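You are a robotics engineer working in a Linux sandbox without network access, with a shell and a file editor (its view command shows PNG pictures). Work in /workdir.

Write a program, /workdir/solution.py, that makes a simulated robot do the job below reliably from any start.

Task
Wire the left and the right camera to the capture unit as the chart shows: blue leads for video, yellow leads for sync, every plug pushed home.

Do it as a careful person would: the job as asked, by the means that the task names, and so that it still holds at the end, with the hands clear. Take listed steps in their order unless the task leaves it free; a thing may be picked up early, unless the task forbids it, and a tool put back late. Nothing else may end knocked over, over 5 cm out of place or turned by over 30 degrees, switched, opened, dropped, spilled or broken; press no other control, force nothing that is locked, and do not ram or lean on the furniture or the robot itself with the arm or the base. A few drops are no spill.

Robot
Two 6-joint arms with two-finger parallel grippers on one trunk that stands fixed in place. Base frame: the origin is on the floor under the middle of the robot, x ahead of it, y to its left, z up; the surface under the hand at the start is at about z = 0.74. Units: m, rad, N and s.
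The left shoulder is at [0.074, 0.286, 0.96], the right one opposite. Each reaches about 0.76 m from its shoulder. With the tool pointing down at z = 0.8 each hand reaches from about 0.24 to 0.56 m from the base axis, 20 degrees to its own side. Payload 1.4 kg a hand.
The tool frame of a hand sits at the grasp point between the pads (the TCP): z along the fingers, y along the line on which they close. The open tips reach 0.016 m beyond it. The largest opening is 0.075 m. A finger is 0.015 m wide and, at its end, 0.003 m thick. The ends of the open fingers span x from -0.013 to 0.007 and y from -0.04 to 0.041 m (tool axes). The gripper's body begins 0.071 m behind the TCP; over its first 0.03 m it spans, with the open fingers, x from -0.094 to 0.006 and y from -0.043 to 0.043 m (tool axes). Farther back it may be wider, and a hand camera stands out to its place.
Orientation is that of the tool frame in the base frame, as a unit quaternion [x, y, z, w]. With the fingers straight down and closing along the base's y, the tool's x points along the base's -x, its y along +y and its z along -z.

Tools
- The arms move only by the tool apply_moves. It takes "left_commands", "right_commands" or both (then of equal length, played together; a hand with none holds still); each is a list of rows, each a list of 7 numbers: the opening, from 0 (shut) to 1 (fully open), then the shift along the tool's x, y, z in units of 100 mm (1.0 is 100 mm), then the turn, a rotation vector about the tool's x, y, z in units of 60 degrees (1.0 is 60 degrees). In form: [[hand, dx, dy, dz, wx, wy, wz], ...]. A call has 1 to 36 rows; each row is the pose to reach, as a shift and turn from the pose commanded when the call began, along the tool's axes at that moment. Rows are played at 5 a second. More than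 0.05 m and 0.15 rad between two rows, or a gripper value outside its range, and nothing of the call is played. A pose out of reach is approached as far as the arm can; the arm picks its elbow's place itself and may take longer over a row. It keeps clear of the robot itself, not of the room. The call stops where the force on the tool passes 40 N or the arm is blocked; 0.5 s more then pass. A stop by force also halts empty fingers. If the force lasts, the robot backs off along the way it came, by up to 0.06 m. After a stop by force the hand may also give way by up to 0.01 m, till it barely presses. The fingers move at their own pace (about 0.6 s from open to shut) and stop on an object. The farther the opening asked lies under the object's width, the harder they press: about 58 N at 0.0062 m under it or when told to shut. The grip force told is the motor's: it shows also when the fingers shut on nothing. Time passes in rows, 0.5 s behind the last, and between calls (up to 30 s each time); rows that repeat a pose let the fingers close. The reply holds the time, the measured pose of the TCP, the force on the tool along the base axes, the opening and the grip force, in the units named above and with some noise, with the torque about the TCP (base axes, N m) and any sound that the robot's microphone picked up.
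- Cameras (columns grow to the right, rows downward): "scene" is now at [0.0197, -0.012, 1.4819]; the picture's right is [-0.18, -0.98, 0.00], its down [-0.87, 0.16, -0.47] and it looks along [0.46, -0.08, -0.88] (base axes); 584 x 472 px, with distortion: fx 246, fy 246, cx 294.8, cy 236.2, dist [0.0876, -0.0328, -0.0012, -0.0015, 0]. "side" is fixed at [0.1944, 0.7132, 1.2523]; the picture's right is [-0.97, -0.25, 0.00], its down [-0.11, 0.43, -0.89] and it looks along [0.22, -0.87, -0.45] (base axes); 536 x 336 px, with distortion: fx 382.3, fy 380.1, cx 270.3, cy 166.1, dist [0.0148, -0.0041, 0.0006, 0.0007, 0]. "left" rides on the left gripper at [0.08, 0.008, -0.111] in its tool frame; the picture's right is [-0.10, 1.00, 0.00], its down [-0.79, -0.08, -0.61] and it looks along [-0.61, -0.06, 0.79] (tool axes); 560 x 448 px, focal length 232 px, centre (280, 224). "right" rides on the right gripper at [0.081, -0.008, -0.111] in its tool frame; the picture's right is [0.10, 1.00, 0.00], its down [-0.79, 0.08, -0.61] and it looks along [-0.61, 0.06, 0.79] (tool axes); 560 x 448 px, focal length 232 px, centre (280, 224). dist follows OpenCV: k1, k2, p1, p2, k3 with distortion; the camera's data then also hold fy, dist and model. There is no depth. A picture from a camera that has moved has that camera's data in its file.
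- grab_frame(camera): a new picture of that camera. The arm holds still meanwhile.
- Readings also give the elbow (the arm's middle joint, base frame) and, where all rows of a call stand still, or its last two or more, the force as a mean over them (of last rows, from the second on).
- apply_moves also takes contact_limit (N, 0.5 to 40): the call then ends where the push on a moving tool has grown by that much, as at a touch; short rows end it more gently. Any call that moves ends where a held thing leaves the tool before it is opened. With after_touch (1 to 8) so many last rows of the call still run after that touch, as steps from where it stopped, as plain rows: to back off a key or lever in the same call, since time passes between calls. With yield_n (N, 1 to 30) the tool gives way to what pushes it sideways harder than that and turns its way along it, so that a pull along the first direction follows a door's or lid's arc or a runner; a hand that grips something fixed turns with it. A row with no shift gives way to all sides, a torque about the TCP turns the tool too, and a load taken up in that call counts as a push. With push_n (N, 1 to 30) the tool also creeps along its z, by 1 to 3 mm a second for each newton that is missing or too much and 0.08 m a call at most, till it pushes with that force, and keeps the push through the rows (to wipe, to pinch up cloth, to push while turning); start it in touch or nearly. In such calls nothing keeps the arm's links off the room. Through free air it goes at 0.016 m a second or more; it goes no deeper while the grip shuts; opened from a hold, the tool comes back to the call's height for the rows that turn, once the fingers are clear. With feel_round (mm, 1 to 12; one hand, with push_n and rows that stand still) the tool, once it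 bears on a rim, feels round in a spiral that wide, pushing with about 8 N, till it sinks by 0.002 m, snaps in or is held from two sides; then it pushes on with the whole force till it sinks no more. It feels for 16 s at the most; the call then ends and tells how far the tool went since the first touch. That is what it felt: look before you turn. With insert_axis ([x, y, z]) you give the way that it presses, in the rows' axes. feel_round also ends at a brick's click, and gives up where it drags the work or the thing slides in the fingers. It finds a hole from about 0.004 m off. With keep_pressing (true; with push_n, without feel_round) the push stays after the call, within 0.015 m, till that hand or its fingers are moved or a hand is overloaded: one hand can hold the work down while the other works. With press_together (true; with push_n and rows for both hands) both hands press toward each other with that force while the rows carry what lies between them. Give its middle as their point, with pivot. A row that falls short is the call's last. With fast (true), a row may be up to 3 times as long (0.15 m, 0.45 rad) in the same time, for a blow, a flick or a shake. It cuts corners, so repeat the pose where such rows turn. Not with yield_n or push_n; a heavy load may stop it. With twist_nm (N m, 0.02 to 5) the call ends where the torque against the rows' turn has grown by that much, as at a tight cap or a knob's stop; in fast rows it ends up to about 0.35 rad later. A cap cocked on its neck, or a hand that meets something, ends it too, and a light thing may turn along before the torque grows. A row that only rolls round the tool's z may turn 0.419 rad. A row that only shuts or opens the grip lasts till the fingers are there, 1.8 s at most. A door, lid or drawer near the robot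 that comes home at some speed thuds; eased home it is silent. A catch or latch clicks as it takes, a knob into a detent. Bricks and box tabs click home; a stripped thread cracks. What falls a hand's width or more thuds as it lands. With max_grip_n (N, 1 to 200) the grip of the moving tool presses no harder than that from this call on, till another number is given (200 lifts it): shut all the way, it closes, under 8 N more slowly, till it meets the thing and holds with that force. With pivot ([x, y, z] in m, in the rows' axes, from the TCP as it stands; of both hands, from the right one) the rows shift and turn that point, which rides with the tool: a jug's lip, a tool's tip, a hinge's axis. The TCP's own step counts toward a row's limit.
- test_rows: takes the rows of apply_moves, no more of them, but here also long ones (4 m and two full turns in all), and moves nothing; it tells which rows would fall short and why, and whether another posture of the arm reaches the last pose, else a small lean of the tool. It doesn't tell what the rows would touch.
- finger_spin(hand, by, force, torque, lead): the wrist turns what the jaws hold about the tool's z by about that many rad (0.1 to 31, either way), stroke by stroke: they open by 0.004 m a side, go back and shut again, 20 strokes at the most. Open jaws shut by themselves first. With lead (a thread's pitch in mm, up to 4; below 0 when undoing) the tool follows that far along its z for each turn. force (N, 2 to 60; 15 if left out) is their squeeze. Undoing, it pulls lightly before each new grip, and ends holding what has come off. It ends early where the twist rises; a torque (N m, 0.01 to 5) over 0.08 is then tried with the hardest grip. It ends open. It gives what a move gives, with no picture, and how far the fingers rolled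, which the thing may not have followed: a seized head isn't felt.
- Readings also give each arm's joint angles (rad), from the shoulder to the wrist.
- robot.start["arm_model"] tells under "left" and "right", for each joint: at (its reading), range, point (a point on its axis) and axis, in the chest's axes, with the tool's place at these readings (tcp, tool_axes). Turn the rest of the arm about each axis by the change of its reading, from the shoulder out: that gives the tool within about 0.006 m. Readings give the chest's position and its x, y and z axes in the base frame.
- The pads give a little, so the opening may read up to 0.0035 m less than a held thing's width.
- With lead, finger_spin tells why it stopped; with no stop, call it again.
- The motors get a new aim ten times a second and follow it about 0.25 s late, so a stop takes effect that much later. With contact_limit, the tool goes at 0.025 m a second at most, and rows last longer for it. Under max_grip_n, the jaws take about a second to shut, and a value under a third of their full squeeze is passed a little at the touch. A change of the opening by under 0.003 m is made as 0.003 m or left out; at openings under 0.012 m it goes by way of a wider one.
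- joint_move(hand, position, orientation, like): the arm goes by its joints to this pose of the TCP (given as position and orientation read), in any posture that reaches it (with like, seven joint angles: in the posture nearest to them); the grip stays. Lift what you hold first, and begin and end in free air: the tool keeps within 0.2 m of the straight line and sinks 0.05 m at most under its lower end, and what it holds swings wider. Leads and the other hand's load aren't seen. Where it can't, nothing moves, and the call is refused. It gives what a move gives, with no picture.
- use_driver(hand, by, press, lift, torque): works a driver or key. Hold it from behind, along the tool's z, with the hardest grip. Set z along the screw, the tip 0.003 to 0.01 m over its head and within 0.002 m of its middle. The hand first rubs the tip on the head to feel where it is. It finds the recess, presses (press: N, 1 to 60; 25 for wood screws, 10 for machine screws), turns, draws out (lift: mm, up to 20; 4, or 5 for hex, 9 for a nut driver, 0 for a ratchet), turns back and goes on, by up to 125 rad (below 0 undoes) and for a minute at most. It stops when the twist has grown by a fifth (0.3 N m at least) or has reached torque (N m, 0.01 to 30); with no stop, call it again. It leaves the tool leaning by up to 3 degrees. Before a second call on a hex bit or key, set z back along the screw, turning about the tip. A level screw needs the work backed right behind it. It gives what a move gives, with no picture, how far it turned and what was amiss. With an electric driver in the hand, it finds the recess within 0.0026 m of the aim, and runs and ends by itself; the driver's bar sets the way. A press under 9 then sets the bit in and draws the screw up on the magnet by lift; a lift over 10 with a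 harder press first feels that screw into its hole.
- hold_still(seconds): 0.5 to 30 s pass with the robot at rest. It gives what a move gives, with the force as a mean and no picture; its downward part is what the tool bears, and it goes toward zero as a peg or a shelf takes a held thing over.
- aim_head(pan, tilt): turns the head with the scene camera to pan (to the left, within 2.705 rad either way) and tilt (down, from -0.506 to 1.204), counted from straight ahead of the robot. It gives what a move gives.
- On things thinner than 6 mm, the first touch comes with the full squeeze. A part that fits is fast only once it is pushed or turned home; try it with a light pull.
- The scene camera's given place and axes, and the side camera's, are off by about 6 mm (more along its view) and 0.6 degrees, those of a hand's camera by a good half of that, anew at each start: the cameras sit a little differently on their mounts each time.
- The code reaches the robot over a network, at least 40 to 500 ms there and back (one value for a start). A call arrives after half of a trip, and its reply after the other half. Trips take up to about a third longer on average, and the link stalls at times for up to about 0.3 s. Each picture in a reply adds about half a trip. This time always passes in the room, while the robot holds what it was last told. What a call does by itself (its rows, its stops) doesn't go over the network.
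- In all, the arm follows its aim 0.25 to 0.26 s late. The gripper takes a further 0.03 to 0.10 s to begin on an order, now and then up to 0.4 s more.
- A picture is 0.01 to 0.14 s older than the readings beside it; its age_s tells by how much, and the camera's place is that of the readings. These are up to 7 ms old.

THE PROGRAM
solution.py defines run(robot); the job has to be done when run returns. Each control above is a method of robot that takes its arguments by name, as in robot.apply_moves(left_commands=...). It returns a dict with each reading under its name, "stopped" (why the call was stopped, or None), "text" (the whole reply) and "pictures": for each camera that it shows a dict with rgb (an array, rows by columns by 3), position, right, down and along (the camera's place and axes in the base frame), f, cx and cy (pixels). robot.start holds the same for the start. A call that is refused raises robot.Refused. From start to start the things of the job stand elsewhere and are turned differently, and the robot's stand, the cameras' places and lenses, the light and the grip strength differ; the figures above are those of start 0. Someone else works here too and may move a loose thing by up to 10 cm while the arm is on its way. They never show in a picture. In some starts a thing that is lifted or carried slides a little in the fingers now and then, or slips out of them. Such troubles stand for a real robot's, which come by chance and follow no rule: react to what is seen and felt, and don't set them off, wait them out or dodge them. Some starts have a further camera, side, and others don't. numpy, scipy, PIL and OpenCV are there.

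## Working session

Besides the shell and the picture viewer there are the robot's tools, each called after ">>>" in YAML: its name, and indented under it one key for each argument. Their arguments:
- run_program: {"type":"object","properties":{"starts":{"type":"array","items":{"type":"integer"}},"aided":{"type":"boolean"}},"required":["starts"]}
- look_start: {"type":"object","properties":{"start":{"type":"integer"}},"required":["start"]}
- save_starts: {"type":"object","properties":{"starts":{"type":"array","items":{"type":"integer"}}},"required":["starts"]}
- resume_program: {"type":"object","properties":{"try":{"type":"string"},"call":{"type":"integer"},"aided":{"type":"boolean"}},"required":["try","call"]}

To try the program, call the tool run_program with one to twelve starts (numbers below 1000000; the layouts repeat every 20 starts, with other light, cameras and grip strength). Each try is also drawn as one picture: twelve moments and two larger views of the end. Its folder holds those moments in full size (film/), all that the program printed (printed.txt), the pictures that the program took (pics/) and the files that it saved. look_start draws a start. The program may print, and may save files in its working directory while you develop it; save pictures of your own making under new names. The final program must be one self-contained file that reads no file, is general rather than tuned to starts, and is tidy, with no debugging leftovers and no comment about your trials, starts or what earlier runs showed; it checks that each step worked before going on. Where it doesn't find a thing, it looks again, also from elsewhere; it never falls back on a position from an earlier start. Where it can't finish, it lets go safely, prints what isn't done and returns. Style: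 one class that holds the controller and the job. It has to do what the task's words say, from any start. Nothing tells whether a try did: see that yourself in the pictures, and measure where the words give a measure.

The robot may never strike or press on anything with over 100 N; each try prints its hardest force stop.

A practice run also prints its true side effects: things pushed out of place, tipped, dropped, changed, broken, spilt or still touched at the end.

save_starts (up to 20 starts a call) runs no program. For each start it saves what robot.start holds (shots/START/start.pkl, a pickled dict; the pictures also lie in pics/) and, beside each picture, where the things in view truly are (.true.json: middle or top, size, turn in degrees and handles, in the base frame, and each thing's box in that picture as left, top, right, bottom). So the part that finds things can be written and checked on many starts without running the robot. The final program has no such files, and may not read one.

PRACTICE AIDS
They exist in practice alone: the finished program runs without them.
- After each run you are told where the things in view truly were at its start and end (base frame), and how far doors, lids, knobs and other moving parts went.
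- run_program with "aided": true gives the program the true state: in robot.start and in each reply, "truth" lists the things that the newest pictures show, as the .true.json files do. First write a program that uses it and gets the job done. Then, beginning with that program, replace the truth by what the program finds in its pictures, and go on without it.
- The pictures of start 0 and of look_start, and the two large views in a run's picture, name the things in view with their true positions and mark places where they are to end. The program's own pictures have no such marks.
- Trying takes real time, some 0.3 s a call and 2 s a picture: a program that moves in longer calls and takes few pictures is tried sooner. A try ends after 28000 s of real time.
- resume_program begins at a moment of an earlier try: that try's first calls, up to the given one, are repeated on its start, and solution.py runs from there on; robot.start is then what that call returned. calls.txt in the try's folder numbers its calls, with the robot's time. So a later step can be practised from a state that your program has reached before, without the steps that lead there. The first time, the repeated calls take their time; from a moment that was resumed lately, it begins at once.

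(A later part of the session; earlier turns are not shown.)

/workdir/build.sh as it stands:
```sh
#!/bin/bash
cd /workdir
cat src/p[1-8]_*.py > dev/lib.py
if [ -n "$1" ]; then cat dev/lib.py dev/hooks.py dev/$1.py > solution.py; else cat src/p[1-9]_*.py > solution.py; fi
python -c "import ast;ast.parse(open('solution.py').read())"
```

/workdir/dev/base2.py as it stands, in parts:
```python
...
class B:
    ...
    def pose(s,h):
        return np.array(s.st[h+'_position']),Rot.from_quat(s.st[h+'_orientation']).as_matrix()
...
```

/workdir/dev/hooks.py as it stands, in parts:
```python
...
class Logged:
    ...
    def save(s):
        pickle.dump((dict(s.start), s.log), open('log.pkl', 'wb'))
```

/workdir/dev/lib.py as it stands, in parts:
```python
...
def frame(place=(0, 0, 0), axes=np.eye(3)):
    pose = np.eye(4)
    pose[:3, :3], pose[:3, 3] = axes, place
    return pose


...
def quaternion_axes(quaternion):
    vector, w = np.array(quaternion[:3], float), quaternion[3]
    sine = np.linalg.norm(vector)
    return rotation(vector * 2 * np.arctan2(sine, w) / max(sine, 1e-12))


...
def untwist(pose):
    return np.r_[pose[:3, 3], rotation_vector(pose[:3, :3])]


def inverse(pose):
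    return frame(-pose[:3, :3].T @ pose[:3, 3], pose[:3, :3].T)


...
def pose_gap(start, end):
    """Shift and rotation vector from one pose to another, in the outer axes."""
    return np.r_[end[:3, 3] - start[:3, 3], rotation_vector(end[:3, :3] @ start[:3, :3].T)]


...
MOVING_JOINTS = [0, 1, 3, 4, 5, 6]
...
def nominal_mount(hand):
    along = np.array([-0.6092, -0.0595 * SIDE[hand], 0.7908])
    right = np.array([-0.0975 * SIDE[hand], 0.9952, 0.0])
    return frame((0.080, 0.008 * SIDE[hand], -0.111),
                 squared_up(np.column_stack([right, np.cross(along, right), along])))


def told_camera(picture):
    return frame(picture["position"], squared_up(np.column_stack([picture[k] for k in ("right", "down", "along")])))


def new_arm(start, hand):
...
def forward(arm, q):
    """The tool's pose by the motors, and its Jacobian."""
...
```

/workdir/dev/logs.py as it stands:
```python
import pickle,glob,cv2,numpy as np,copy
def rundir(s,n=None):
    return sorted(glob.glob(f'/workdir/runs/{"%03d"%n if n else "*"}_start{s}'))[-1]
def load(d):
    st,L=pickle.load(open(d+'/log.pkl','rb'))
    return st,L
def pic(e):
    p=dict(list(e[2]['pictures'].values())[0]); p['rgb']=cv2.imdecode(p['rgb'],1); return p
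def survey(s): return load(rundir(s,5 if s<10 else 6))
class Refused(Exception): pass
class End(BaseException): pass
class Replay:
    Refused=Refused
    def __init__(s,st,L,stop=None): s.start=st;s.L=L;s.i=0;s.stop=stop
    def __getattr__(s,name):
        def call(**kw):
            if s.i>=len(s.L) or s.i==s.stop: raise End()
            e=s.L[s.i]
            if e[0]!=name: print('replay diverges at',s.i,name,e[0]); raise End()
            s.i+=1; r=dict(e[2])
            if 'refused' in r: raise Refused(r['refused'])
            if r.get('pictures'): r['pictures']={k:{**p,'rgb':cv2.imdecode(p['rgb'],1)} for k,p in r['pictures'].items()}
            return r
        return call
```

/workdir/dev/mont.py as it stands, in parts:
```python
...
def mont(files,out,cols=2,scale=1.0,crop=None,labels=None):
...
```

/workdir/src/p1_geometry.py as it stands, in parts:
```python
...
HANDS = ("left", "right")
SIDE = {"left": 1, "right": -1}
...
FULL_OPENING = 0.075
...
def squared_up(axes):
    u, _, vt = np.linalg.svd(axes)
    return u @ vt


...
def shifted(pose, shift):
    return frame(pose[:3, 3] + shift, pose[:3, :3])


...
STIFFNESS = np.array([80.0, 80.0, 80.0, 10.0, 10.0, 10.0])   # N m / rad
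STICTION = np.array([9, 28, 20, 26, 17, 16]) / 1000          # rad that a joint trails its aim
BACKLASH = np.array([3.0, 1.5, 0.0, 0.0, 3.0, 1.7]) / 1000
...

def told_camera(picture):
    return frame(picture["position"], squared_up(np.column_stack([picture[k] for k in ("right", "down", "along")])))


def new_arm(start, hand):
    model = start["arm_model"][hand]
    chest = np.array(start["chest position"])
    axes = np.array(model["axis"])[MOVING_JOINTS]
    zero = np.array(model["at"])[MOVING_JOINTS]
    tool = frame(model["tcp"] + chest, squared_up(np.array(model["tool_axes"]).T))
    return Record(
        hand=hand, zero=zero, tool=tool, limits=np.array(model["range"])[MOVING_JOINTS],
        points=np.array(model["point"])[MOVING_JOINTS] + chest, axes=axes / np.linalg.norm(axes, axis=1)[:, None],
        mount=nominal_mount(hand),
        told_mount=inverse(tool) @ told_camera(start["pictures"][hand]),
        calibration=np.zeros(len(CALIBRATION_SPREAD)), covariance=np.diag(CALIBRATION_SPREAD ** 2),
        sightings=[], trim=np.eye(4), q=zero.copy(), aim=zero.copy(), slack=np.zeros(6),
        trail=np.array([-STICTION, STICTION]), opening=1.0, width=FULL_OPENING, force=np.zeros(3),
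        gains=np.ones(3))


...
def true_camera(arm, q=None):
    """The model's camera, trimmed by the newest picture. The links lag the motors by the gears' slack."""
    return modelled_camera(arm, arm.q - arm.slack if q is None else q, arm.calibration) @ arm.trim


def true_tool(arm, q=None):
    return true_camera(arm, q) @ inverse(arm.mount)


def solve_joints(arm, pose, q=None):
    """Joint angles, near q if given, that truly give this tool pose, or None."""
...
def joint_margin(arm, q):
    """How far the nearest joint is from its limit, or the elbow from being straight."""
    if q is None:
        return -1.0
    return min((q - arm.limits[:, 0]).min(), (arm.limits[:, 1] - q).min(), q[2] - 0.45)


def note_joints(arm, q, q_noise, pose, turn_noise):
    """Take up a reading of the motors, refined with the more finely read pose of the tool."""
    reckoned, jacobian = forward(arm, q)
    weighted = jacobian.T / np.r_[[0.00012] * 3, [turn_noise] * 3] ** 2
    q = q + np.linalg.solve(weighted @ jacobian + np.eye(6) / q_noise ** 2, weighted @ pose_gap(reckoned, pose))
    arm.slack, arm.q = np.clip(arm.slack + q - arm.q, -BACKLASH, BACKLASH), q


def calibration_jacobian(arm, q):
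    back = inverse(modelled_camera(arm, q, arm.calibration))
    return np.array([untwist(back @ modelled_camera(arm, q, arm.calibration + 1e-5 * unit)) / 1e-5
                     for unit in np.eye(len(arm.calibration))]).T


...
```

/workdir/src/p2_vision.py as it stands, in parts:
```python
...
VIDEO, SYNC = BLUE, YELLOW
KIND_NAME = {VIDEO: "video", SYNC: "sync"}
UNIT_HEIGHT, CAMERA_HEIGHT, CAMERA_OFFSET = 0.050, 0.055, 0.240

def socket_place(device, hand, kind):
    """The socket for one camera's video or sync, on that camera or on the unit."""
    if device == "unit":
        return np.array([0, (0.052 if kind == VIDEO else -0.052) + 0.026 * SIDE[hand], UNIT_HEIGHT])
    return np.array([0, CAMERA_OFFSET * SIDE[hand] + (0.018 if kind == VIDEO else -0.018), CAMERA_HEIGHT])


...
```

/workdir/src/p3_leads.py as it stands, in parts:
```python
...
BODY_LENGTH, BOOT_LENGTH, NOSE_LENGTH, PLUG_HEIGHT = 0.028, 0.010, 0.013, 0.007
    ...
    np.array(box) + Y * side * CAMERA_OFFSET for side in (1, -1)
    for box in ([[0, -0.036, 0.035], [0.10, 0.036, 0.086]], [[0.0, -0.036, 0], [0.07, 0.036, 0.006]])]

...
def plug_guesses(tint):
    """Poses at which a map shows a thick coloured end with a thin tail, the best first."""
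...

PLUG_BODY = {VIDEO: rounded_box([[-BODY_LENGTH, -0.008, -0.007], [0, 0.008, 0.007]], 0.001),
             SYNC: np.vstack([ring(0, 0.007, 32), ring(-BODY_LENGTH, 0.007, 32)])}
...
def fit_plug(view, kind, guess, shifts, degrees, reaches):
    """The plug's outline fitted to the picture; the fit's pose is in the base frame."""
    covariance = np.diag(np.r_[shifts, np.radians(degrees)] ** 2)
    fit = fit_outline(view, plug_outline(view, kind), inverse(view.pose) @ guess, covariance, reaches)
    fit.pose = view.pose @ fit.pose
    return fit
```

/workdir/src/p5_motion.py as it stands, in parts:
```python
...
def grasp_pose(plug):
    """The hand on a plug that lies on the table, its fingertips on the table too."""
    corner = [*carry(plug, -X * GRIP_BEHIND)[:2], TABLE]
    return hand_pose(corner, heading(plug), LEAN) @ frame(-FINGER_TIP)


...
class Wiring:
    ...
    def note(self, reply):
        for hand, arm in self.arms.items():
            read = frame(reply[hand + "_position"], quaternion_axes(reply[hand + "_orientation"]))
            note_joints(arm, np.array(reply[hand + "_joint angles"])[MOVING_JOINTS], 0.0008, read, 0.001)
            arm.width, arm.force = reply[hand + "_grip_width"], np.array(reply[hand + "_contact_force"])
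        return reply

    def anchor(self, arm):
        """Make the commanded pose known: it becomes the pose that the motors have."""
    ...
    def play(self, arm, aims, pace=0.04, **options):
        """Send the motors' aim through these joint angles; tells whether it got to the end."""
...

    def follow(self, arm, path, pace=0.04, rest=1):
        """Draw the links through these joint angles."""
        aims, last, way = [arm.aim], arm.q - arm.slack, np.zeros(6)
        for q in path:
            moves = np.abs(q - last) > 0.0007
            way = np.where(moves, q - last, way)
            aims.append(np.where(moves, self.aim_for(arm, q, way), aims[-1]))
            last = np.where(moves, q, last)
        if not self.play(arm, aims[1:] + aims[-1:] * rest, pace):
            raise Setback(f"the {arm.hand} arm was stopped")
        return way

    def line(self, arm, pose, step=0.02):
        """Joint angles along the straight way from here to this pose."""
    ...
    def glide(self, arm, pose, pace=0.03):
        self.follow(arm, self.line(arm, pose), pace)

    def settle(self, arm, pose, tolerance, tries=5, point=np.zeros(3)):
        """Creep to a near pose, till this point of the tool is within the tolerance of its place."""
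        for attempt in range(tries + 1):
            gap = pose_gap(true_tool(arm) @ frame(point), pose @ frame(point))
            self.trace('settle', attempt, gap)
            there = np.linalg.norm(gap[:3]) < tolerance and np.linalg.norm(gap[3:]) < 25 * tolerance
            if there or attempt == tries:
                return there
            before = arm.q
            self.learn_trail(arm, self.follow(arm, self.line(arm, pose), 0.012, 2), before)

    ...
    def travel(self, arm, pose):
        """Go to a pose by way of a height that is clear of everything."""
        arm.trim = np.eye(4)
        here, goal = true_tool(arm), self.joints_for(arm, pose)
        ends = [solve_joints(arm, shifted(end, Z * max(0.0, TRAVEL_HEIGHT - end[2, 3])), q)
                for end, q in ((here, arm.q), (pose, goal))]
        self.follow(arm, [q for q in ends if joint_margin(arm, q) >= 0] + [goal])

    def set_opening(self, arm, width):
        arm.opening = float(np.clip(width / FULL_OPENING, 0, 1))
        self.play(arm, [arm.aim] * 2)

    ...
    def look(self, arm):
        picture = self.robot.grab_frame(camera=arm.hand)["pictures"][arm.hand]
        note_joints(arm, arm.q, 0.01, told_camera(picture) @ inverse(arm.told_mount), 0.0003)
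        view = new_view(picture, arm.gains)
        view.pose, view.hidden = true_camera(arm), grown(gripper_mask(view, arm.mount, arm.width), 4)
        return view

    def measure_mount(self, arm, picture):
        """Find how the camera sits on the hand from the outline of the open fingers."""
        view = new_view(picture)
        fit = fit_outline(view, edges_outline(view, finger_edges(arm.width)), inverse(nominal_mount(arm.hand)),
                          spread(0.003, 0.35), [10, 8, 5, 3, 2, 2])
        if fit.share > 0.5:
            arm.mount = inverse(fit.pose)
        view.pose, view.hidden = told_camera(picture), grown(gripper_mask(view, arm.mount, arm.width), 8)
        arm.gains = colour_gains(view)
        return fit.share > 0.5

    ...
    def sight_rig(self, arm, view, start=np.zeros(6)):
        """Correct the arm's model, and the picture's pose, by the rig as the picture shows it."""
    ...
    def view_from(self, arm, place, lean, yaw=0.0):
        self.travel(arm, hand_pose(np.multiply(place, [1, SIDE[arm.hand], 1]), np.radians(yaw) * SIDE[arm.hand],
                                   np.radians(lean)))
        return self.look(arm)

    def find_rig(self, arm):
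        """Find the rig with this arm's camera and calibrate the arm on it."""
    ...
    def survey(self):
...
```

```bash
cd /workdir; python - <<'E'
import sys; sys.path.insert(0,'/workdir/dev')
from lib import *; from logs import *
np.set_printoptions(precision=1,suppress=True,linewidth=220,sign=' ')
st,L=load('runs/007_start8'); h='left'; a=new_arm(st,h)
f=lambda v:' '.join('%6.2f'%x for x in v*1e3)
last=st
rows=[(-1,st,st['pictures'][h])]
for i,e in enumerate(L):
    if e[0]!='grab_frame': last=e[2]
    elif e[1]['camera']==h: rows.append((i,last,e[2]['pictures'][h]))
for i,r,p in rows:
    T=frame(r[h+'_position'],quaternion_axes(r[h+'_orientation'])); C=told_camera(p)
    q=np.array(r[h+'_joint angles'])[MOVING_JOINTS]
    print(i,'base',f(pose_gap(T,C@inverse(nominal_mount(h)))),'| tool',f(untwist(inverse(T)@C@inverse(nominal_mount(h)))),'| fk',f(pose_gap(forward(a,q)[0],T)),r['chest position'])
E
```

```text
-1 base  -1.00  -0.60  -0.10   0.27  -0.64   1.73 | tool   0.99  -0.62   0.10  -0.28  -0.66  -1.72 | fk   0.16  -0.23  -0.27   0.43   0.44  -2.01 [-0.0001, -0.0, 0.9603]
5 base  -1.07  -0.61   0.14  -0.10   0.12   0.31 | tool   1.08  -0.60  -0.16   0.10   0.12  -0.31 | fk   0.54  -0.21  -0.02   0.84  -2.45   0.90 [-0.0001, -0.0, 0.9603]
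15 base  -0.43  -0.34   0.06   1.55  -1.71   2.98 | tool   0.40  -0.34  -0.17  -2.25  -1.69  -2.50 | fk   0.42  -0.17   0.03  -1.08  -0.92   0.69 [-0.0001, -0.0, 0.9603]
17 base  -0.94  -0.71  -0.92   1.78   1.32  -0.21 | tool   1.07  -0.96   0.42  -1.01   1.79   0.87 | fk  -0.15  -0.11  -0.01  -0.42  -0.89  -0.32 [-0.0001, -0.0, 0.9603]
19 base  -0.88  -1.01   0.11  -0.10  -1.37   2.05 | tool   1.17  -0.13  -0.63   0.11  -0.84  -2.32 | fk  -0.10  -0.15  -0.61   0.75   1.77  -0.15 [-0.0001, -0.0, 0.9603]
21 base  -0.84  -0.36   0.13  -0.15  -0.67   0.40 | tool   0.83  -0.39  -0.07   0.16  -0.68  -0.38 | fk   0.19  -0.23  -0.54   1.09   0.87  -1.44 [-0.0001, -0.0, 0.9603]
23 base  -0.84  -0.65   0.08   0.24  -1.31   3.75 | tool   0.77  -0.69  -0.25  -1.06  -1.26  -3.62 | fk   0.15   0.23   0.07   0.55  -0.36  -0.51 [-0.0001, -0.0, 0.9603]
25 base  -1.32  -0.52   0.08   1.79  -0.84   0.78 | tool   1.31  -0.57  -0.01  -1.78  -0.78  -0.88 | fk  -0.01  -0.30  -0.46  -2.05   2.56   0.83 [-0.0001, -0.0, 0.9603]
32 base  -0.81  -0.90  -0.69  -0.35   1.83   3.07 | tool   1.19   0.72   0.09  -3.21   0.64  -1.48 | fk  -0.17  -0.15  -0.66   0.17  -0.67   1.18 [-0.0001, -0.0, 0.9603]
37 base  -0.78  -0.70  -0.45   0.23   0.22   2.64 | tool   0.90   0.70  -0.03  -1.70  -0.05  -2.04 | fk   0.79  -0.30  -0.05  -0.28  -1.85  -1.42 [-0.0001, -0.0, 0.9603]
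42 base  -0.32  -1.15  -0.56   1.20   0.05   2.56 | tool   1.29   0.21  -0.20  -1.61  -1.05  -2.08 | fk   0.51   0.07   0.18  -0.45  -2.71  -0.83 [-0.0001, -0.0, 0.9603]
44 base  -0.12  -0.65  -0.12   0.74  -3.84  -1.00 | tool   0.61   0.07  -0.26   3.66  -1.06  -1.34 | fk   0.20  -0.44  -0.02  -0.31   0.90   0.46 [-0.0001, -0.0, 0.9603]
47 base  -0.69  -0.77   0.26   1.66  -0.81   0.85 | tool   0.55   0.65  -0.65   0.05  -1.67  -1.16 | fk   0.04   0.04  -0.44   0.02   0.63   0.04 [-0.0001, -0.0, 0.9603]
49 base  -1.41  -0.57   0.06   2.11   1.45  -0.83 | tool   0.55   1.36  -0.37  -0.91  -2.03   1.50 | fk   0.44  -0.02  -0.28  -1.07   1.04   0.14 [-0.0001, -0.0, 0.9603]
56 base  -0.70  -0.53   0.09   1.50  -1.49   1.25 | tool   0.55  -0.52  -0.44  -1.92  -1.50  -0.27 | fk   0.28   0.04  -0.50  -0.52   0.65   0.11 [-0.0001, -0.0, 0.9603]
59 base  -0.77  -0.65   0.20   1.86   0.34   1.21 | tool   0.54  -0.65  -0.58  -2.22   0.33  -0.04 | fk   0.38  -0.07  -0.19  -0.97  -1.80   0.33 [-0.0001, -0.0, 0.9603]
62 base  -0.63  -0.56   0.17   1.07  -0.29   0.78 | tool   0.45  -0.56  -0.48  -1.32  -0.30  -0.09 | fk   0.34   0.01  -0.13   0.71  -1.86   0.56 [-0.0001, -0.0, 0.9603]
68 base  -0.63  -0.76  -0.40   0.53  -0.77   0.13 | tool   0.75  -0.76   0.01  -0.51  -0.77   0.17 | fk  -0.11  -0.40   0.27   0.26  -0.82   0.69 [-0.0001, -0.0, 0.9603]
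72 base  -0.66  -0.64   0.05   1.29  -1.30   2.27 | tool   0.54  -0.64  -0.38  -2.26  -1.30  -1.31 | fk  -0.12  -0.11  -0.38   0.05   1.34  -1.47 [-0.0003, -0.0, 0.9603]
81 base  -0.48  -0.76  -0.15   1.20  -1.94   2.34 | tool   0.48  -0.76  -0.14  -2.28  -1.91  -1.36 | fk   0.18  -0.42   0.04  -0.36   0.37  -0.29 [-0.0001, -0.0, 0.9603]
84 base  -0.60  -0.71  -0.10   0.71  -1.55   2.09 | tool   0.56  -0.72  -0.25  -1.72  -1.52  -1.41 | fk   0.18  -0.43   0.04   0.71   0.39  -1.98 [-0.0001, -0.0, 0.9603]
86 base  -1.30  -0.66   0.02   0.30   1.55   0.38 | tool   1.08  -0.66  -0.73  -0.45   1.55  -0.13 | fk   0.43   0.10  -0.39   0.57  -1.29   2.03 [-0.0001, -0.0, 0.9603]
88 base  -1.05  -0.52  -0.05  -0.12  -1.64   2.08 | tool   1.03  -0.56   0.09   0.15  -1.64  -2.08 | fk   0.19  -0.24   0.20   0.68   0.41  -2.00 [-0.0001, -0.0, 0.9603]
```

```bash
cd /workdir; python - <<'E'
import sys; sys.path.insert(0,'dev')
from logs import *; from mont import mont
st,L=load('runs/007_start8')
g=lambda i,x,y:np.clip(pic(L[i])['rgb'][::-1,::-1,::-1][y-40:y+40,x-40:x+40]*1.6,0,255).astype(np.uint8)
mont([g(32,298,298),g(37,286,262),g(44,286,242),g(49,281,240),g(68,281,235),g(84,280,238),g(86,284,285),g(84,270,345)],'view/a.png',cols=4,scale=5.8)
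E
```

```text
(no output)
```

View /workdir/view/a.png

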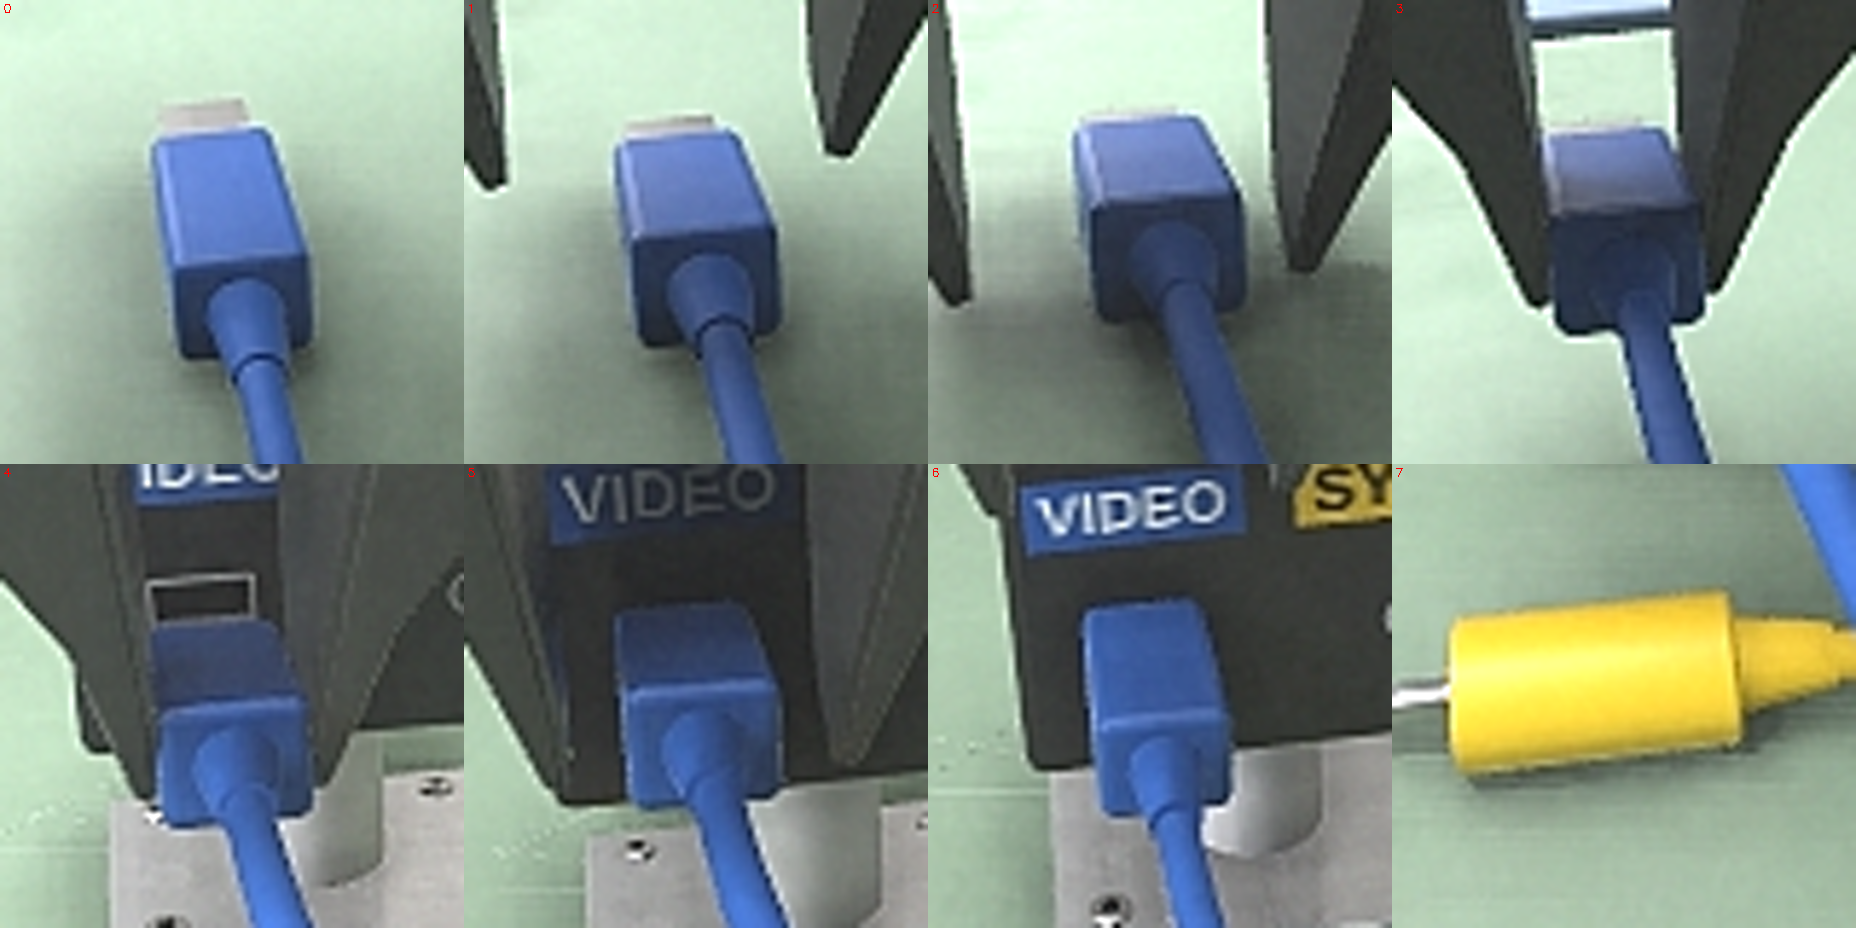

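```bash
cd /workdir; python - <<'E'
s=open('src/p1_geometry.py').read()
i=s.index('def told_camera'); j=s.index('def new_arm')
s=s[:i]+s[j:]
s=s.replace('''        told_mount=inverse(tool) @ told_camera(start["pictures"][hand]),\n''','')
i=s.index('def note_joints'); j=s.index('def calibration_jacobian')
s=s[:i]+'''def note_joints(arm, q, pose):
    """Take up a reading of the motors, refined with the more finely read pose of the tool."""
    reckoned, jacobian = forward(arm, q)
    weighted = jacobian.T / np.r_[[0.00015] * 3, [0.001] * 3] ** 2
    q = q + np.linalg.solve(weighted @ jacobian + np.eye(6) / 0.0008 ** 2, weighted @ pose_gap(reckoned, pose))
    arm.slack, arm.q = np.clip(arm.slack + q - arm.q, -BACKLASH, BACKLASH), q


'''+s[j:]
s=s.replace("np.array([9, 28, 20, 26, 17, 16]) / 1000 ","np.array([5, 21, 17, 19, 16, 12]) / 1000 ")
open('src/p1_geometry.py','w').write(s)
s=open('src/p2_vision.py').read()
s=s.replace("0.050, 0.055, 0.240","0.055, 0.060, 0.240")
open('src/p2_vision.py','w').write(s)
s=open('src/p3_leads.py').read()
s=s.replace("0.086","0.091").replace("-0.036, 0.035]","-0.036, 0.040]").replace("0.007]], 0.001)","0.007]], 0.0015)")
open('src/p3_leads.py','w').write(s)
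s=open('src/p5_motion.py').read()
s=s.replace("[MOVING_JOINTS], 0.0008, read, 0.001)","[MOVING_JOINTS], read)")
s=s.replace("        note_joints(arm, arm.q, 0.01, told_camera(picture) @ inverse(arm.told_mount), 0.0003)\n","")
s=s.replace("told_camera(picture), grown","true_camera(arm), grown")
s=s.replace("pace=0.04, rest=1):","pace=0.04, rest=3):").replace("0.012, 2), before","0.012), before")
open('src/p5_motion.py','w').write(s)
E
cat > dev/x_tol.py <<'E'


class Dev(Wiring):
    def trace(self, *a):
        if a[0] != 'settle':
            print(len(self.robot.log), *[(x * 1000).round(1) if isinstance(x, np.ndarray) else x for x in a], file=self.out)


def run(robot):
    robot = Logged(robot)
    w = Dev(robot); w.out = open('trace.txt', 'w'); rec = []
    try:
        for a in w.arms.values():
            w.measure_mount(a, robot.start['pictures'][a.hand]); w.anchor(a)
        order = sorted(HANDS, key=lambda h: SIDE[h] * w.arms[h].tool[1, 3])
        for h in order:
            w.view_from(w.arms[h], (.3, .3, .99), 0)
        for h in order:
            a = w.arms[h]; w.find_rig(a)
            w.sight_rig(a, w.view_from(a, (.42, .2, .86), 35, -15))
            w.sight_rig(a, w.view_from(a, (.36, .25, .88), 25, 45))
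            w.view_from(a, (.3, .3, .99), 0)
        for kind in (SYNC, VIDEO):
            M = w.survey()
            G = [(g, h) for g, s in plug_guesses(M.colours[kind])[:4] for h in HANDS if s > 1.25 and SIDE[h] * g[1, 0] > 0]
            G = [(g, h) for g, h in G if g[0, 3] < w.rig[0, 3] - 0.05]
            plug, h = max(G, key=lambda g: joint_margin(w.arms[g[1]], solve_joints(w.arms[g[1]], grasp_pose(g[0]))))
            a = w.arms[h]
            a.opening = 0.032 / FULL_OPENING
            w.travel(a, shifted(grasp_pose(plug), Z * 0.05))
            for up in (0.015, 0.004):
                v = w.look(a)
                f = fit_plug(v, kind, plug, [.005, .005, .0015], [2, 2, 6], [10, 6, 4, 3, 2])
                w.trace('fit', f.hits, f.share, f.step, f.pose[:3, 3]); plug = f.pose
                w.settle(a, shifted(grasp_pose(plug), Z * up), 0.0015, 2)
            w.look(a)
            w.glide(a, shifted(grasp_pose(plug), Z * -0.003), 0.01)
            w.trace('down', pose_gap(grasp_pose(plug), true_tool(a)), a.force / 1000)
            v = w.look(a)
            plug = fit_plug(v, kind, plug, [.002, .002, .001], [2, 2, 3], [4, 3, 2]).pose
            w.set_opening(a, 0); w.set_opening(a, 0)
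            held = inverse(true_tool(a)) @ plug
            held[1, 3] = 0
            held[:3, :3] = squared_up(np.column_stack([held[:3, 0] * [1, 0, 1], Y, np.cross(held[:3, 0] * [1, 0, 1], Y)]))
            w.trace('shut', a.width, untwist(held))

            def refit(v):
                v.hidden[:] = 0
                f = fit_plug(v, kind, true_tool(a) @ held, [.0015, .0005, .0015], [1, 3, 1], [4, 3, 2, 2])
                return f
            dev = 'unit' if joint_margin(a, solve_joints(a, w.rig @ frame(socket_place('unit', h, kind)) @ inverse(held))) > 0.2 and kind == SYNC else 'camera'
            sock = w.rig @ frame(socket_place(dev, h, kind))
            w.travel(a, sock @ frame(-X * 0.05) @ inverse(held))
            for d in (0.03, 0.022):
                v = w.look(a); w.sight_rig(a, v); f = refit(v); held = inverse(true_tool(a)) @ f.pose
                w.trace('held', f.hits, f.share, f.step)
                w.settle(a, sock @ frame(-X * d) @ inverse(held), 0.001, 2, held[:3, 3])
            tip = held @ frame(X * NOSE_LENGTH)
            for dy, dz in [(0, 0), (0, 0)] + [(s * r * c, s * r * (1 - c)) for r in (1, 2, 3) for c in (0, 1) for s in (1, -1)] * 2:
                off = np.array([0, dy, dz]) / 1000
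                w.glide(a, sock @ frame(off - X * 0.028) @ inverse(held), 0.01)
                w.settle(a, sock @ frame(off - X * 0.0165) @ inverse(held), 0.0001, 1, held[:3, 3])
                v = w.look(a); w.sight_rig(a, v); f = refit(v)
                g0 = untwist(inverse(sock) @ true_tool(a) @ tip); g1 = untwist(inverse(sock) @ f.pose @ frame(X * NOSE_LENGTH))
                P = sock @ frame(off - X * 0.006) @ inverse(held)
                w.follow(a, w.line(a, P, 0.002), 0.01)
                g2 = untwist(inverse(sock) @ true_tool(a) @ tip); F2 = a.force[0]
                aim = a.aim + forward(a, a.q)[1][:3].T @ (w.rig[:3, 0] * 4) / STIFFNESS if g2[0] < 0.004 else a.aim
                w.play(a, [aim] * 3, 0.01)
                g3 = untwist(inverse(sock) @ true_tool(a) @ tip)
                v = w.look(a); w.sight_rig(a, v); f = refit(v); g4 = untwist(inverse(sock) @ f.pose @ frame(X * NOSE_LENGTH))
                w.trace('try', kind, (dy, dz), g0[:3], g1[:3], '|', g2[:3], F2, '|', g3[:3], a.force[0], g4[:3], robot.log[-2][2].get('heard', ''))
            w.glide(a, sock @ frame(- X * 0.028) @ inverse(held), 0.01)
            w.settle(a, sock @ frame(- X * 0.0165) @ inverse(held), 0.0005, 3, held[:3, 3])
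            P = sock @ frame(X * 0.001) @ inverse(held)
            w.follow(a, w.line(a, P, 0.002), 0.01)
            base = a.aim.copy(); push = forward(a, a.q)[1][:3].T @ w.rig[:3, 0] / STIFFNESS
            for F in (6, 10, 14, 18, 22, 26, 30):
                w.play(a, [base + push * F] * 3 + [base] * 2, 0.025)
                w.trace('push', F, untwist(inverse(sock) @ true_tool(a) @ tip), a.force / 1000, robot.log[-1][2].get('heard', ''), robot.log[-1][2]['stopped'])
            w.play(a, [a.q, a.q], 0.015)
            v = w.look(a); w.sight_rig(a, v); f = refit(v); w.trace('seated', untwist(inverse(sock) @ f.pose), untwist(inverse(sock) @ true_tool(a) @ held))
            w.set_opening(a, 0.028); w.look(a)
            w.glide(a, shifted(true_tool(a), Z * 0.04 - X * 0.01)); w.look(a)
            a.opening = 1.0
            w.view_from(a, (.3, .3, .99), 0)
        w.survey()
    finally:
        robot.save(); w.out.close()
E
./build.sh x_tol
```

```text
(no output)
```

>>> run_program:
  starts: [8,12,16]
  aided: true

```text
start 8: the program ran to its end; ended at 673 s after 439 calls; force stops 0; side effects: none; picture: runs/008_start8/film.png
truly, at the start (base frame, m): video lead middle [0.29, 0.163, 0.743]; video plug middle [0.304, 0.411, 0.747], turned -3.0 degrees; video plug middle [0.276, -0.085, 0.747], turned 177.0 degrees; sync lead middle [0.333, 0.014, 0.743]; sync plug middle [0.351, 0.274, 0.747], turned -4.0 degrees; sync plug middle [0.313, -0.247, 0.747], turned 176.0 degrees; video lead middle [0.386, -0.068, 0.743]; video plug middle [0.376, 0.18, 0.747], turned 2.0 degrees; video plug middle [0.394, -0.317, 0.747], turned -178.0 degrees; sync lead middle [0.488, 0.053, 0.743]; sync plug middle [0.492, 0.314, 0.747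], turned -1.0 degrees; sync plug middle [0.483, -0.207, 0.747], turned 179.0 degrees
truly, at the end (base frame, m): video lead middle [0.347, 0.163, 0.756]; video plug middle [0.518, 0.298, 0.799], turned -89.0 degrees; video plug middle [0.278, -0.064, 0.747], turned 180.0 degrees; sync lead middle [0.331, 0.013, 0.743]; sync plug middle [0.351, 0.274, 0.747], turned -4.0 degrees; sync plug middle [0.313, -0.247, 0.747], turned 177.0 degrees; video lead middle [0.386, -0.068, 0.743]; video plug middle [0.376, 0.18, 0.747], turned 2.0 degrees; video plug middle [0.394, -0.317, 0.747], turned -178.0 degrees; sync lead middle [0.402, -0.119, 0.756]; sync plug middle [0.523, 0.014, 0.795], turned -90.0 degrees; sync plug middle [0.507, -0.303, 0.747], turned -124.0 degrees

start 12: the program ran to its end; ended at 705 s after 441 calls; force stops 0; side effects: none; picture: runs/008_start12/film.png
truly, at the start (base frame, m): video lead middle [0.242, -0.055, 0.743]; video plug middle [0.246, 0.193, 0.747], turned -1.0 degrees; video plug middle [0.239, -0.304, 0.747], turned 179.0 degrees; sync lead middle [0.341, 0.084, 0.743]; sync plug middle [0.328, 0.345, 0.747], turned 4.0 degrees; sync plug middle [0.336, -0.176, 0.747], turned 177.0 degrees; video lead middle [0.464, 0.067, 0.743]; video plug middle [0.488, 0.314, 0.747], turned -6.0 degrees; video plug middle [0.439, -0.18, 0.747], turned 174.0 degrees; sync lead middle [0.395, -0.053, 0.743]; sync plug middle [0.429, 0.206, 0.747], turned -8.0 degrees; sync plug middle [0.359, -0.311, 0.747], turned 173.0 degrees
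truly, at the end (base frame, m): video lead middle [0.312, -0.082, 0.761]; video plug middle [0.246, 0.149, 0.747], turned 3.0 degrees; video plug middle [0.472, -0.232, 0.8], turned -90.0 degrees; sync lead middle [0.305, -0.064, 0.757]; sync plug middle [0.473, -0.036, 0.795], turned -90.0 degrees; sync plug middle [0.348, -0.235, 0.747], turned -137.0 degrees; video lead middle [0.464, 0.067, 0.743]; video plug middle [0.488, 0.314, 0.747], turned -6.0 degrees; video plug middle [0.439, -0.18, 0.747], turned 174.0 degrees; sync lead middle [0.395, -0.053, 0.743]; sync plug middle [0.429, 0.206, 0.747], turned -8.0 degrees; sync plug middle [0.359, -0.311, 0.747], turned 172.0 degrees

start 16: the program ran to its end; ended at 596 s after 438 calls; force stops 0; side effects: none; picture: runs/008_start16/film.png
truly, at the start (base frame, m): video lead middle [0.292, -0.057, 0.743]; video plug middle [0.312, 0.191, 0.747], turned -5.0 degrees; video plug middle [0.271, -0.304, 0.747], turned 175.0 degrees; sync lead middle [0.383, -0.158, 0.743]; sync plug middle [0.375, 0.103, 0.747], turned 2.0 degrees; sync plug middle [0.391, -0.419, 0.747], turned -178.0 degrees; video lead middle [0.403, 0.031, 0.743]; video plug middle [0.405, 0.28, 0.747], turned -1.0 degrees; video plug middle [0.409, -0.217, 0.747], turned -176.0 degrees; sync lead middle [0.472, 0.073, 0.743]; sync plug middle [0.479, 0.334, 0.747], turned -2.0 degrees; sync plug middle [0.463, -0.188, 0.747], turned 178.0 degrees
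truly, at the end (base frame, m): video lead middle [0.289, -0.056, 0.743]; video plug middle [0.312, 0.191, 0.747], turned -6.0 degrees; video plug middle [0.271, -0.304, 0.747], turned 175.0 degrees; sync lead middle [0.347, -0.028, 0.758]; sync plug middle [0.381, 0.171, 0.747], turned -44.0 degrees; sync plug middle [0.523, -0.138, 0.795], turned -90.0 degrees; video lead middle [0.402, 0.036, 0.758]; video plug middle [0.523, 0.198, 0.8], turned -90.0 degrees; video plug middle [0.41, -0.2, 0.747], turned -164.0 degrees; sync lead middle [0.472, 0.073, 0.743]; sync plug middle [0.479, 0.334, 0.747], turned -2.0 degrees; sync plug middle [0.463, -0.188, 0.747], turned 178.0 degrees
```

```bash
cd /workdir; cat runs/008_start8/trace.txt | cut -c1-190
```

```text
33 fit 57 0.9827586206896551 [ 0.5  2.5 -3.7  3.3 20.6 32. ] [475.5 330.5 743.3]
36 fit 52 1.0 [ 1.7  1.1  1.   2.6 -1.5 -0.7] [474.4 332.2 744.4]
39 down [ 0.2  0.  -1.1  1.   1.4 -3.2] [-0.7 -0.5  5.9]
42 shut 0.0124 [  -14.1     0.     23.8     0.  -2526.3     0. ]
44 held 39 0.7647058823529411 [  0.6  -0.1  -0.    1.3 -14.4   0.7]
47 held 39 0.7647058823529411 [ 0.6 -0.1 -0.1  1.  -7.1 -1.6]
55 try 1 (0, 0) [-3.2 -1.2  1.5] [-3.  -1.2  1.4] | [ 5.3 -0.1 -1.2] -5.5 | [ 5.5 -0.1 -1.2] -6.0 [ 5.5 -0.5 -1.2] 
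61 try 1 (0, 0) [-4.2 -0.5 -1.7] [-3.6 -0.8 -1.9] | [ 5.3 -0.1 -1. ] -6.2 | [ 5.2 -0.1 -1. ] -5.9 [ 5.6 -0.5 -1.2] 
67 try 1 (0, 1) [-2.5  2.3  0. ] [-2.1  2.  -0.3] | [ 3.5 -2.5  0.8] -5.7 | [ 4.8 -2.3  1.3] -8.4 [ 3.8 -3.   0.4] 
73 try 1 (0, -1) [-1.7 -1.1  2.3] [-1.1 -1.4  2.2] | [ 4.3 -1.1 -2.1] -5.8 | [ 4.3 -1.  -2.2] -5.8 [ 4.4 -1.4 -2.4] 
79 try 1 (1, 0) [-3.9  2.7 -0.6] [-3.5  2.4 -0.8] | [ 5.1 -0.7 -1.5] -5.6 | [ 5.2 -0.6 -1.5] -5.9 [ 5.5 -0.6 -1.6] 
85 try 1 (-1, 0) [-4.9 -2.6 -3.8] [-4.6 -2.8 -3.8] | [ 3.6 -3.   1.4] -6.5 | [ 4.7 -2.8  1.9] -8.7 [ 3.8 -3.4  1.2] 
91 try 1 (0, 2) [-2.2  2.6  5.6] [-1.8  2.4  5.7] | [ 3.9 -1.1 -0. ] -5.9 | [ 7.8  0.5 -0.5] -8.2 [ 6.5 -0.4 -1.2] 
97 try 1 (0, -2) [-2.7 -0.5 -2. ] [-2.4 -0.8 -2. ] | [ 4.2 -1.3 -2.2] -5.7 | [ 4.2 -1.3 -2.3] -6.4 [ 4.3 -1.6 -2.4] 
103 try 1 (2, 0) [-1.6  1.4 -0.3] [-1.3  1.  -0.5] | [ 4.3  1.  -0.6] -5.4 | [ 4.4  1.  -0.6] -6.1 [ 4.5  0.4 -0.4] 
109 try 1 (-2, 0) [-3.  -4.9  0.8] [-2.6 -5.1  0.6] | [ 4.2 -0.6 -1.4] -5.2 | [ 4.3 -0.5 -1.3] -4.9 [ 4.7 -0.8 -1.5] 
115 try 1 (0, 3) [-4.2  3.1  4. ] [-4.   2.9  4. ] | [ 4.6 -0.  -0.7] -6.7 | [ 4.8  0.1 -0.8] -6.1 [ 4.8  0.1 -0.7] 
121 try 1 (0, -3) [-4.1 -0.1 -4.6] [-3.8 -0.3 -4.5] | [ 3.9 -0.8 -4. ] -5.2 | [ 5.1 -0.6 -3.7] -10.9 [ 3.6 -1.2 -4.2] 
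127 try 1 (3, 0) [-2.   3.3  2.1] [-1.8  3.1  2.1] | [ 4.2  1.6 -1.7] -5.1 | [ 4.2  1.6 -1.8] -5.5 [ 4.3  1.  -2.1] 
133 try 1 (-3, 0) [-3.8 -2.1 -4.3] [-3.5 -2.3 -4.4] | [ 3.8 -3.5  0.3] -4.3 | [ 4.9 -3.6  0.6] -8.1 [ 3.7 -4.1  0.1] 
139 try 1 (0, 1) [-2.8  2.   1.3] [-2.4  1.8  1.2] | [ 4.3 -0.7  0.3] -6.0 | [ 4.3 -0.7  0.3] -6.2 [ 4.2 -1.1  0.1] 
145 try 1 (0, -1) [-3.7  0.1  0.3] [-3.4 -0.2  0.1] | [ 3.9 -0.9 -3.2] -7.0 | [ 5.2 -0.5 -2.5] -9.4 [ 4.  -1.2 -2.8] 
151 try 1 (1, 0) [-2.7  2.3 -0.6] [-2.5  2.1 -0.7] | [ 4.9  0.3 -0.6] -5.0 | [ 5.   0.3 -0.7] -3.2 [ 4.9  0.  -0.9] 
157 try 1 (-1, 0) [-5.3 -3.2 -0.3] [-4.9 -3.5 -0.4] | [ 5.5 -0.3 -1. ] -4.3 | [ 5.6 -0.3 -1. ] -4.6 [ 5.6 -0.5 -1.1] 
163 try 1 (0, 2) [-2.3  4.7  0.8] [-2.1  4.6  0.7] | [ 3.8 -0.9  0.1] -6.5 | [ 5.5 -0.4  0.1] -5.5 [ 4.3 -1.1  0. ] 
169 try 1 (0, -2) [-1.9 -2.2 -1. ] [-1.6 -2.4 -1.1] | [ 3.9 -1.4 -2.3] -7.1 | [ 8.2 -0.2 -0.7] -9.1 [ 7.1 -0.5 -1.2] 
175 try 1 (2, 0) [-1.2  0.5  1.3] [-1.   0.3  1.2] | [ 3.9  1.9 -1.2] -6.1 | [ 6.1  0.8 -0. ] -6.7 [ 4.9  0.3 -0.8] 
181 try 1 (-2, 0) [-3.2 -2.4  1.6] [-3.1 -2.7  1.4] | [ 3.9 -2.1 -2.2] -6.4 | [ 7.9  0.1 -0.6] -6.7 [ 6.6 -0.5 -1.2] 
187 try 1 (0, 3) [-1.6  3.4  1.8] [-1.3  3.1  1.8] | [ 3.6 -0.7  2.7] -6.2 | [ 4.9 -0.3  3.2] -8.4 [ 3.6 -1.   2.6] 
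193 try 1 (0, -3) [-2.4 -1.5 -3.2] [-2.2 -1.7 -3.1] | [ 4.9 -0.2 -2. ] -6.0 | [ 4.9 -0.1 -2.1] -5.2 [ 5.1 -0.6 -2.2] 
199 try 1 (3, 0) [-2.9  5.   0.2] [-2.7  4.8  0.2] | [ 4.9  0.1 -0.7] -5.4 | [ 4.9  0.2 -0.7] -5.7 [ 5.  -0.2 -0.7] 
205 try 1 (-3, 0) [-4.1 -2.2 -0.2] [-3.6 -2.5 -0.2] | [ 3.8 -5.4 -0.8] -6.4 | [ 4.8 -5.3 -0.4] -6.9 [ 3.9 -5.8 -1.1] 
211 push 6 [ 7.2 -0.2 -2.  10.4 20.8 -6.9] [-5.6  2.9  2.7]  None
212 push 10 [10.  -1.6 -2.1  8.9 22.1 -8.6] [-7.2  4.8  2.5]  None
213 push 14 [11.3 -0.7 -2.   8.1 19.7 -7.5] [-3.   0.4  3.6]  None
214 push 18 [12.2 -0.5 -2.   6.4 17.  -7.6] [-2.3  1.2  4.4]  None
215 push 22 [15.8 -1.2 -2.  -0.   6.  -7.1] [-3.5  1.7  2.9] snap None
216 push 26 [16.  -0.2 -2.4  0.4  6.5 -5.4] [-1.  -0.5  3.2]  None
218 push 30 [16.6  0.7 -3.  -0.4  5.5 -3.6] [-1.9  0.7  0.7]  None
220 seated [ 4.5 -0.4 -1.4 -2.  -4.6 -9. ] [ 4.4 -0.2 -1.5 -2.4  1.8 -3.4]
237 fit 64 0.9696969696969697 [  2.1   1.2  -0.1 -13.4  12.4  71.1] [288.5 422.1 746.9]
240 fit 61 0.9384615384615385 [-0.1  0.8  0.7  8.8 10.5 15.4] [287.6 422.1 747.6]
243 down [-1.   1.1  2.8 24.1  3.3 -5.8] [-6.6 -1.7 13.8]
246 shut 0.0152 [  -13.8     0.     23.9     0.  -2495.2     0. ]
248 held 57 0.9193548387096774 [  2.2  -0.4  -0.1  -1.  -24.  -12.4]
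251 held 55 0.8870967741935484 [ 0.6 -0.1 -0.2 -2.2 -7.8 -2.9]
259 try 0 (0, 0) [-6.2  0.1 -0.7] [-5.7  0.2 -0.8] | [ 5.6  0.1 -1.2] -6.3 | [ 5.6  0.2 -1.3] -4.8 [ 6.3  0.2 -1.5] 
265 try 0 (0, 0) [-5.6  0.4 -0.8] [-5.6  0.5 -0.9] | [ 6.6 -0.5 -1. ] -5.7 | [ 6.7 -0.6 -0.9] -4.8 [ 7.1 -0.6 -1.4] 
271 try 0 (0, 1) [-2.2  0.8  2. ] [-1.8  0.7  1.8] | [5.2 1.1 0. ] -4.3 | [ 5.2  1.1 -0.1] -6.4 [ 5.5  1.1 -0.5] 
277 try 0 (0, -1) [-1.5 -1.5 -0.2] [-1.5 -1.2 -0.2] | [ 6.3 -1.1 -1.3] -6.9 | [ 6.4 -1.1 -1.1] -5.8 [ 6.4 -0.7 -1.6] 
283 try 0 (1, 0) [-5.7  1.1 -1.5] [-5.3  1.2 -1.9] | [ 4.8  1.2 -1.2] -4.6 | [ 5.   1.2 -1.2] -5.6 [ 5.3  1.5 -1.6] 
289 try 0 (-1, 0) [-3.1 -1.9  1.4] [-2.9 -1.9  1.3] | [ 6.3 -1.  -1.2] -6.1 | [ 6.3 -1.1 -1.3] -6.8 [ 6.8 -1.  -1.5] 
295 try 0 (0, 2) [-4.2  1.6 -0.1] [-3.7  1.8 -0.4] | [4.9 1.9 1.7] -5.7 | [4.9 1.9 1.7] -4.1 [5.2 2.  1.6] 
301 try 0 (0, -2) [-0.3  0.9 -0.3] [ 0.   1.  -0.6] | [ 4.2 -0.4 -2.3] -4.0 | [ 4.3 -0.6 -2.2] -5.1 [ 4.7 -0.3 -2.8] 
307 try 0 (2, 0) [-5.2  0.6 -1.2] [-4.5  0.7 -1.6] | [ 4.8  1.4 -0.2] -5.3 | [ 4.8  1.5 -0.2] -5.3 [ 5.1  2.  -0.6] 
313 try 0 (-2, 0) [-3.8 -1.8  2.4] [-3.1 -1.8  2.1] | [ 6.1 -1.7 -1.3] -3.4 | [ 6.2 -1.7 -1.3] -4.0 [ 6.3 -1.2 -1.7] 
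319 try 0 (0, 3) [-3.  -1.3  3.5] [-2.6 -1.2  3.4] | [5.3 0.1 1.9] -5.5 | [5.4 0.3 1.9] -5.3 [5.6 0.3 1.7] 
325 try 0 (0, -3) [-4.  -0.1 -6.4] [-3.4 -0.3 -6.9] | [ 6.  -0.4 -1. ] -5.1 | [ 6.1 -0.5 -1. ] -4.9 [ 6.9 -0.3 -1.2] 
331 try 0 (3, 0) [-3.6  3.3  1.7] [-3.1  3.4  1.5] | [ 5.1  2.3 -1.3] -5.5 | [ 5.   2.3 -1.2] -6.0 [ 5.5  2.2 -1.9] 
337 try 0 (-3, 0) [-1.9 -1.6 -0.2] [-1.7 -1.4 -0.3] | [ 4.9 -1.9  0.4] -4.7 | [ 5.  -2.   0.4] -4.5 [ 5.  -2.1  0.4] 
343 try 0 (0, 1) [-2.1 -0.3  1.2] [-1.6 -0.2  1. ] | [ 3.9 -0.5  0.8] -4.8 | [ 6.2 -0.4  2.3] -7.9 [ 5.9 -0.2  1.5] 
349 try 0 (0, -1) [-6.1 -0.3 -1.6] [-5.8 -0.2 -1.8] | [ 6.2 -0.1 -0.6] -5.2 | [ 6.2 -0.1 -0.6] -4.9 [ 6.8 -0.2 -1.4] 
355 try 0 (1, 0) [-2.7  1.6  1.2] [-2.   1.5  0.7] | [ 5.9 -0.1 -0.4] -4.4 | [ 6.1 -0.2 -0.4] -4.8 [ 6.4 -0.3 -0.9] 
361 try 0 (-1, 0) [-2.8 -1.6 -0.3] [-2.3 -1.5 -0.7] | [ 5.4 -0.3 -0.5] -5.0 | [ 5.5 -0.3 -0.3] -4.5 [ 5.4 -0.1 -1.3] 
367 try 0 (0, 2) [-5.2 -0.9  1.5] [-5.2 -0.7  0.8] | [5.  0.4 1.9] -4.9 | [5.1 1.5 1.8] -5.2 [5.1 1.8 1. ] 
373 try 0 (0, -2) [-2.1 -0.  -2. ] [-1.8  0.1 -2.8] | [ 6.2 -0.2 -0.9] -5.1 | [ 6.2 -0.2 -0.9] -4.7 [ 6.6 -0.3 -1.6] 
379 try 0 (2, 0) [-4.2 -1.1 -0. ] [-4.1 -0.9 -0.6] | [ 5.2  1.  -0.7] -5.4 | [ 5.1  1.1 -0.7] -5.1 [ 5.   1.4 -1.8] 
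385 try 0 (-2, 0) [-3.3 -0.8  0.2] [-3.4 -0.7 -0.4] | [ 6.1 -1.5  0.8] -5.9 | [ 6.2 -1.5  0.9] -5.4 [ 6.1 -1.2  0.4] 
391 try 0 (0, 3) [-3.5  3.   3.5] [-3.4  3.1  2.8] | [ 5.5 -0.8  2. ] -3.8 | [ 5.5 -0.9  2. ] -4.8 [ 5.6 -1.   1.4] 
397 try 0 (0, -3) [-5.2 -0.2 -4.7] [-4.7 -0.  -5.6] | [ 6.4 -0.3 -0.4] -6.8 | [ 6.4 -0.3 -0.4] -6.2 [ 6.7 -0.2 -1.5] 
403 try 0 (3, 0) [-3.   2.2  1.5] [-2.5  2.3  0.8] | [ 5.   3.9 -1.9] -5.8 | [ 4.9  3.9 -2. ] -4.9 [ 4.8  3.8 -2.9] 
409 try 0 (-3, 0) [-0.4 -3.8 -0.9] [-0.1 -3.8 -1.6] | [ 4.9 -2.6  1. ] -5.7 | [ 5.  -2.5  1.1] -5.5 [ 5.  -2.3  0.4] 
415 push 6 [11.2 -0.4 -0.4 -4.4 15.  -3.8] [-3.7 -0.7  3.3]  None
416 push 10 [11.2 -0.6 -0.7 -5.5 15.2 -4.5] [-4.8  0.2  3.8]  None
417 push 14 [12.2 -0.3 -0.5 -6.1 12.6 -5.6] [-6.1 -0.3  2.4]  None
418 push 18 [12.4 -0.2 -0.6 -7.1 13.5 -5.5] [-6.3 -1.4  3.7]  None
419 push 22 [12.9 -0.4 -0.5 -6.7 11.1 -9.2] [-5.2 -0.8  4.4]  None
421 push 26 [13.1 -0.5 -0.4 -6.8 10.6 -9.4] [ 0.2 -0.3  0.8]  None
423 push 30 [13.5 -0.5 -0.5 -6.8  6.5 -9.4] [ 0.7 -0.3 -0.6]  None
425 seated [ 0.7 -0.2 -1.2  4.3 30.5 -2.6] [  0.5  -0.5  -0.4  -7.9   7.  -10.3]
```

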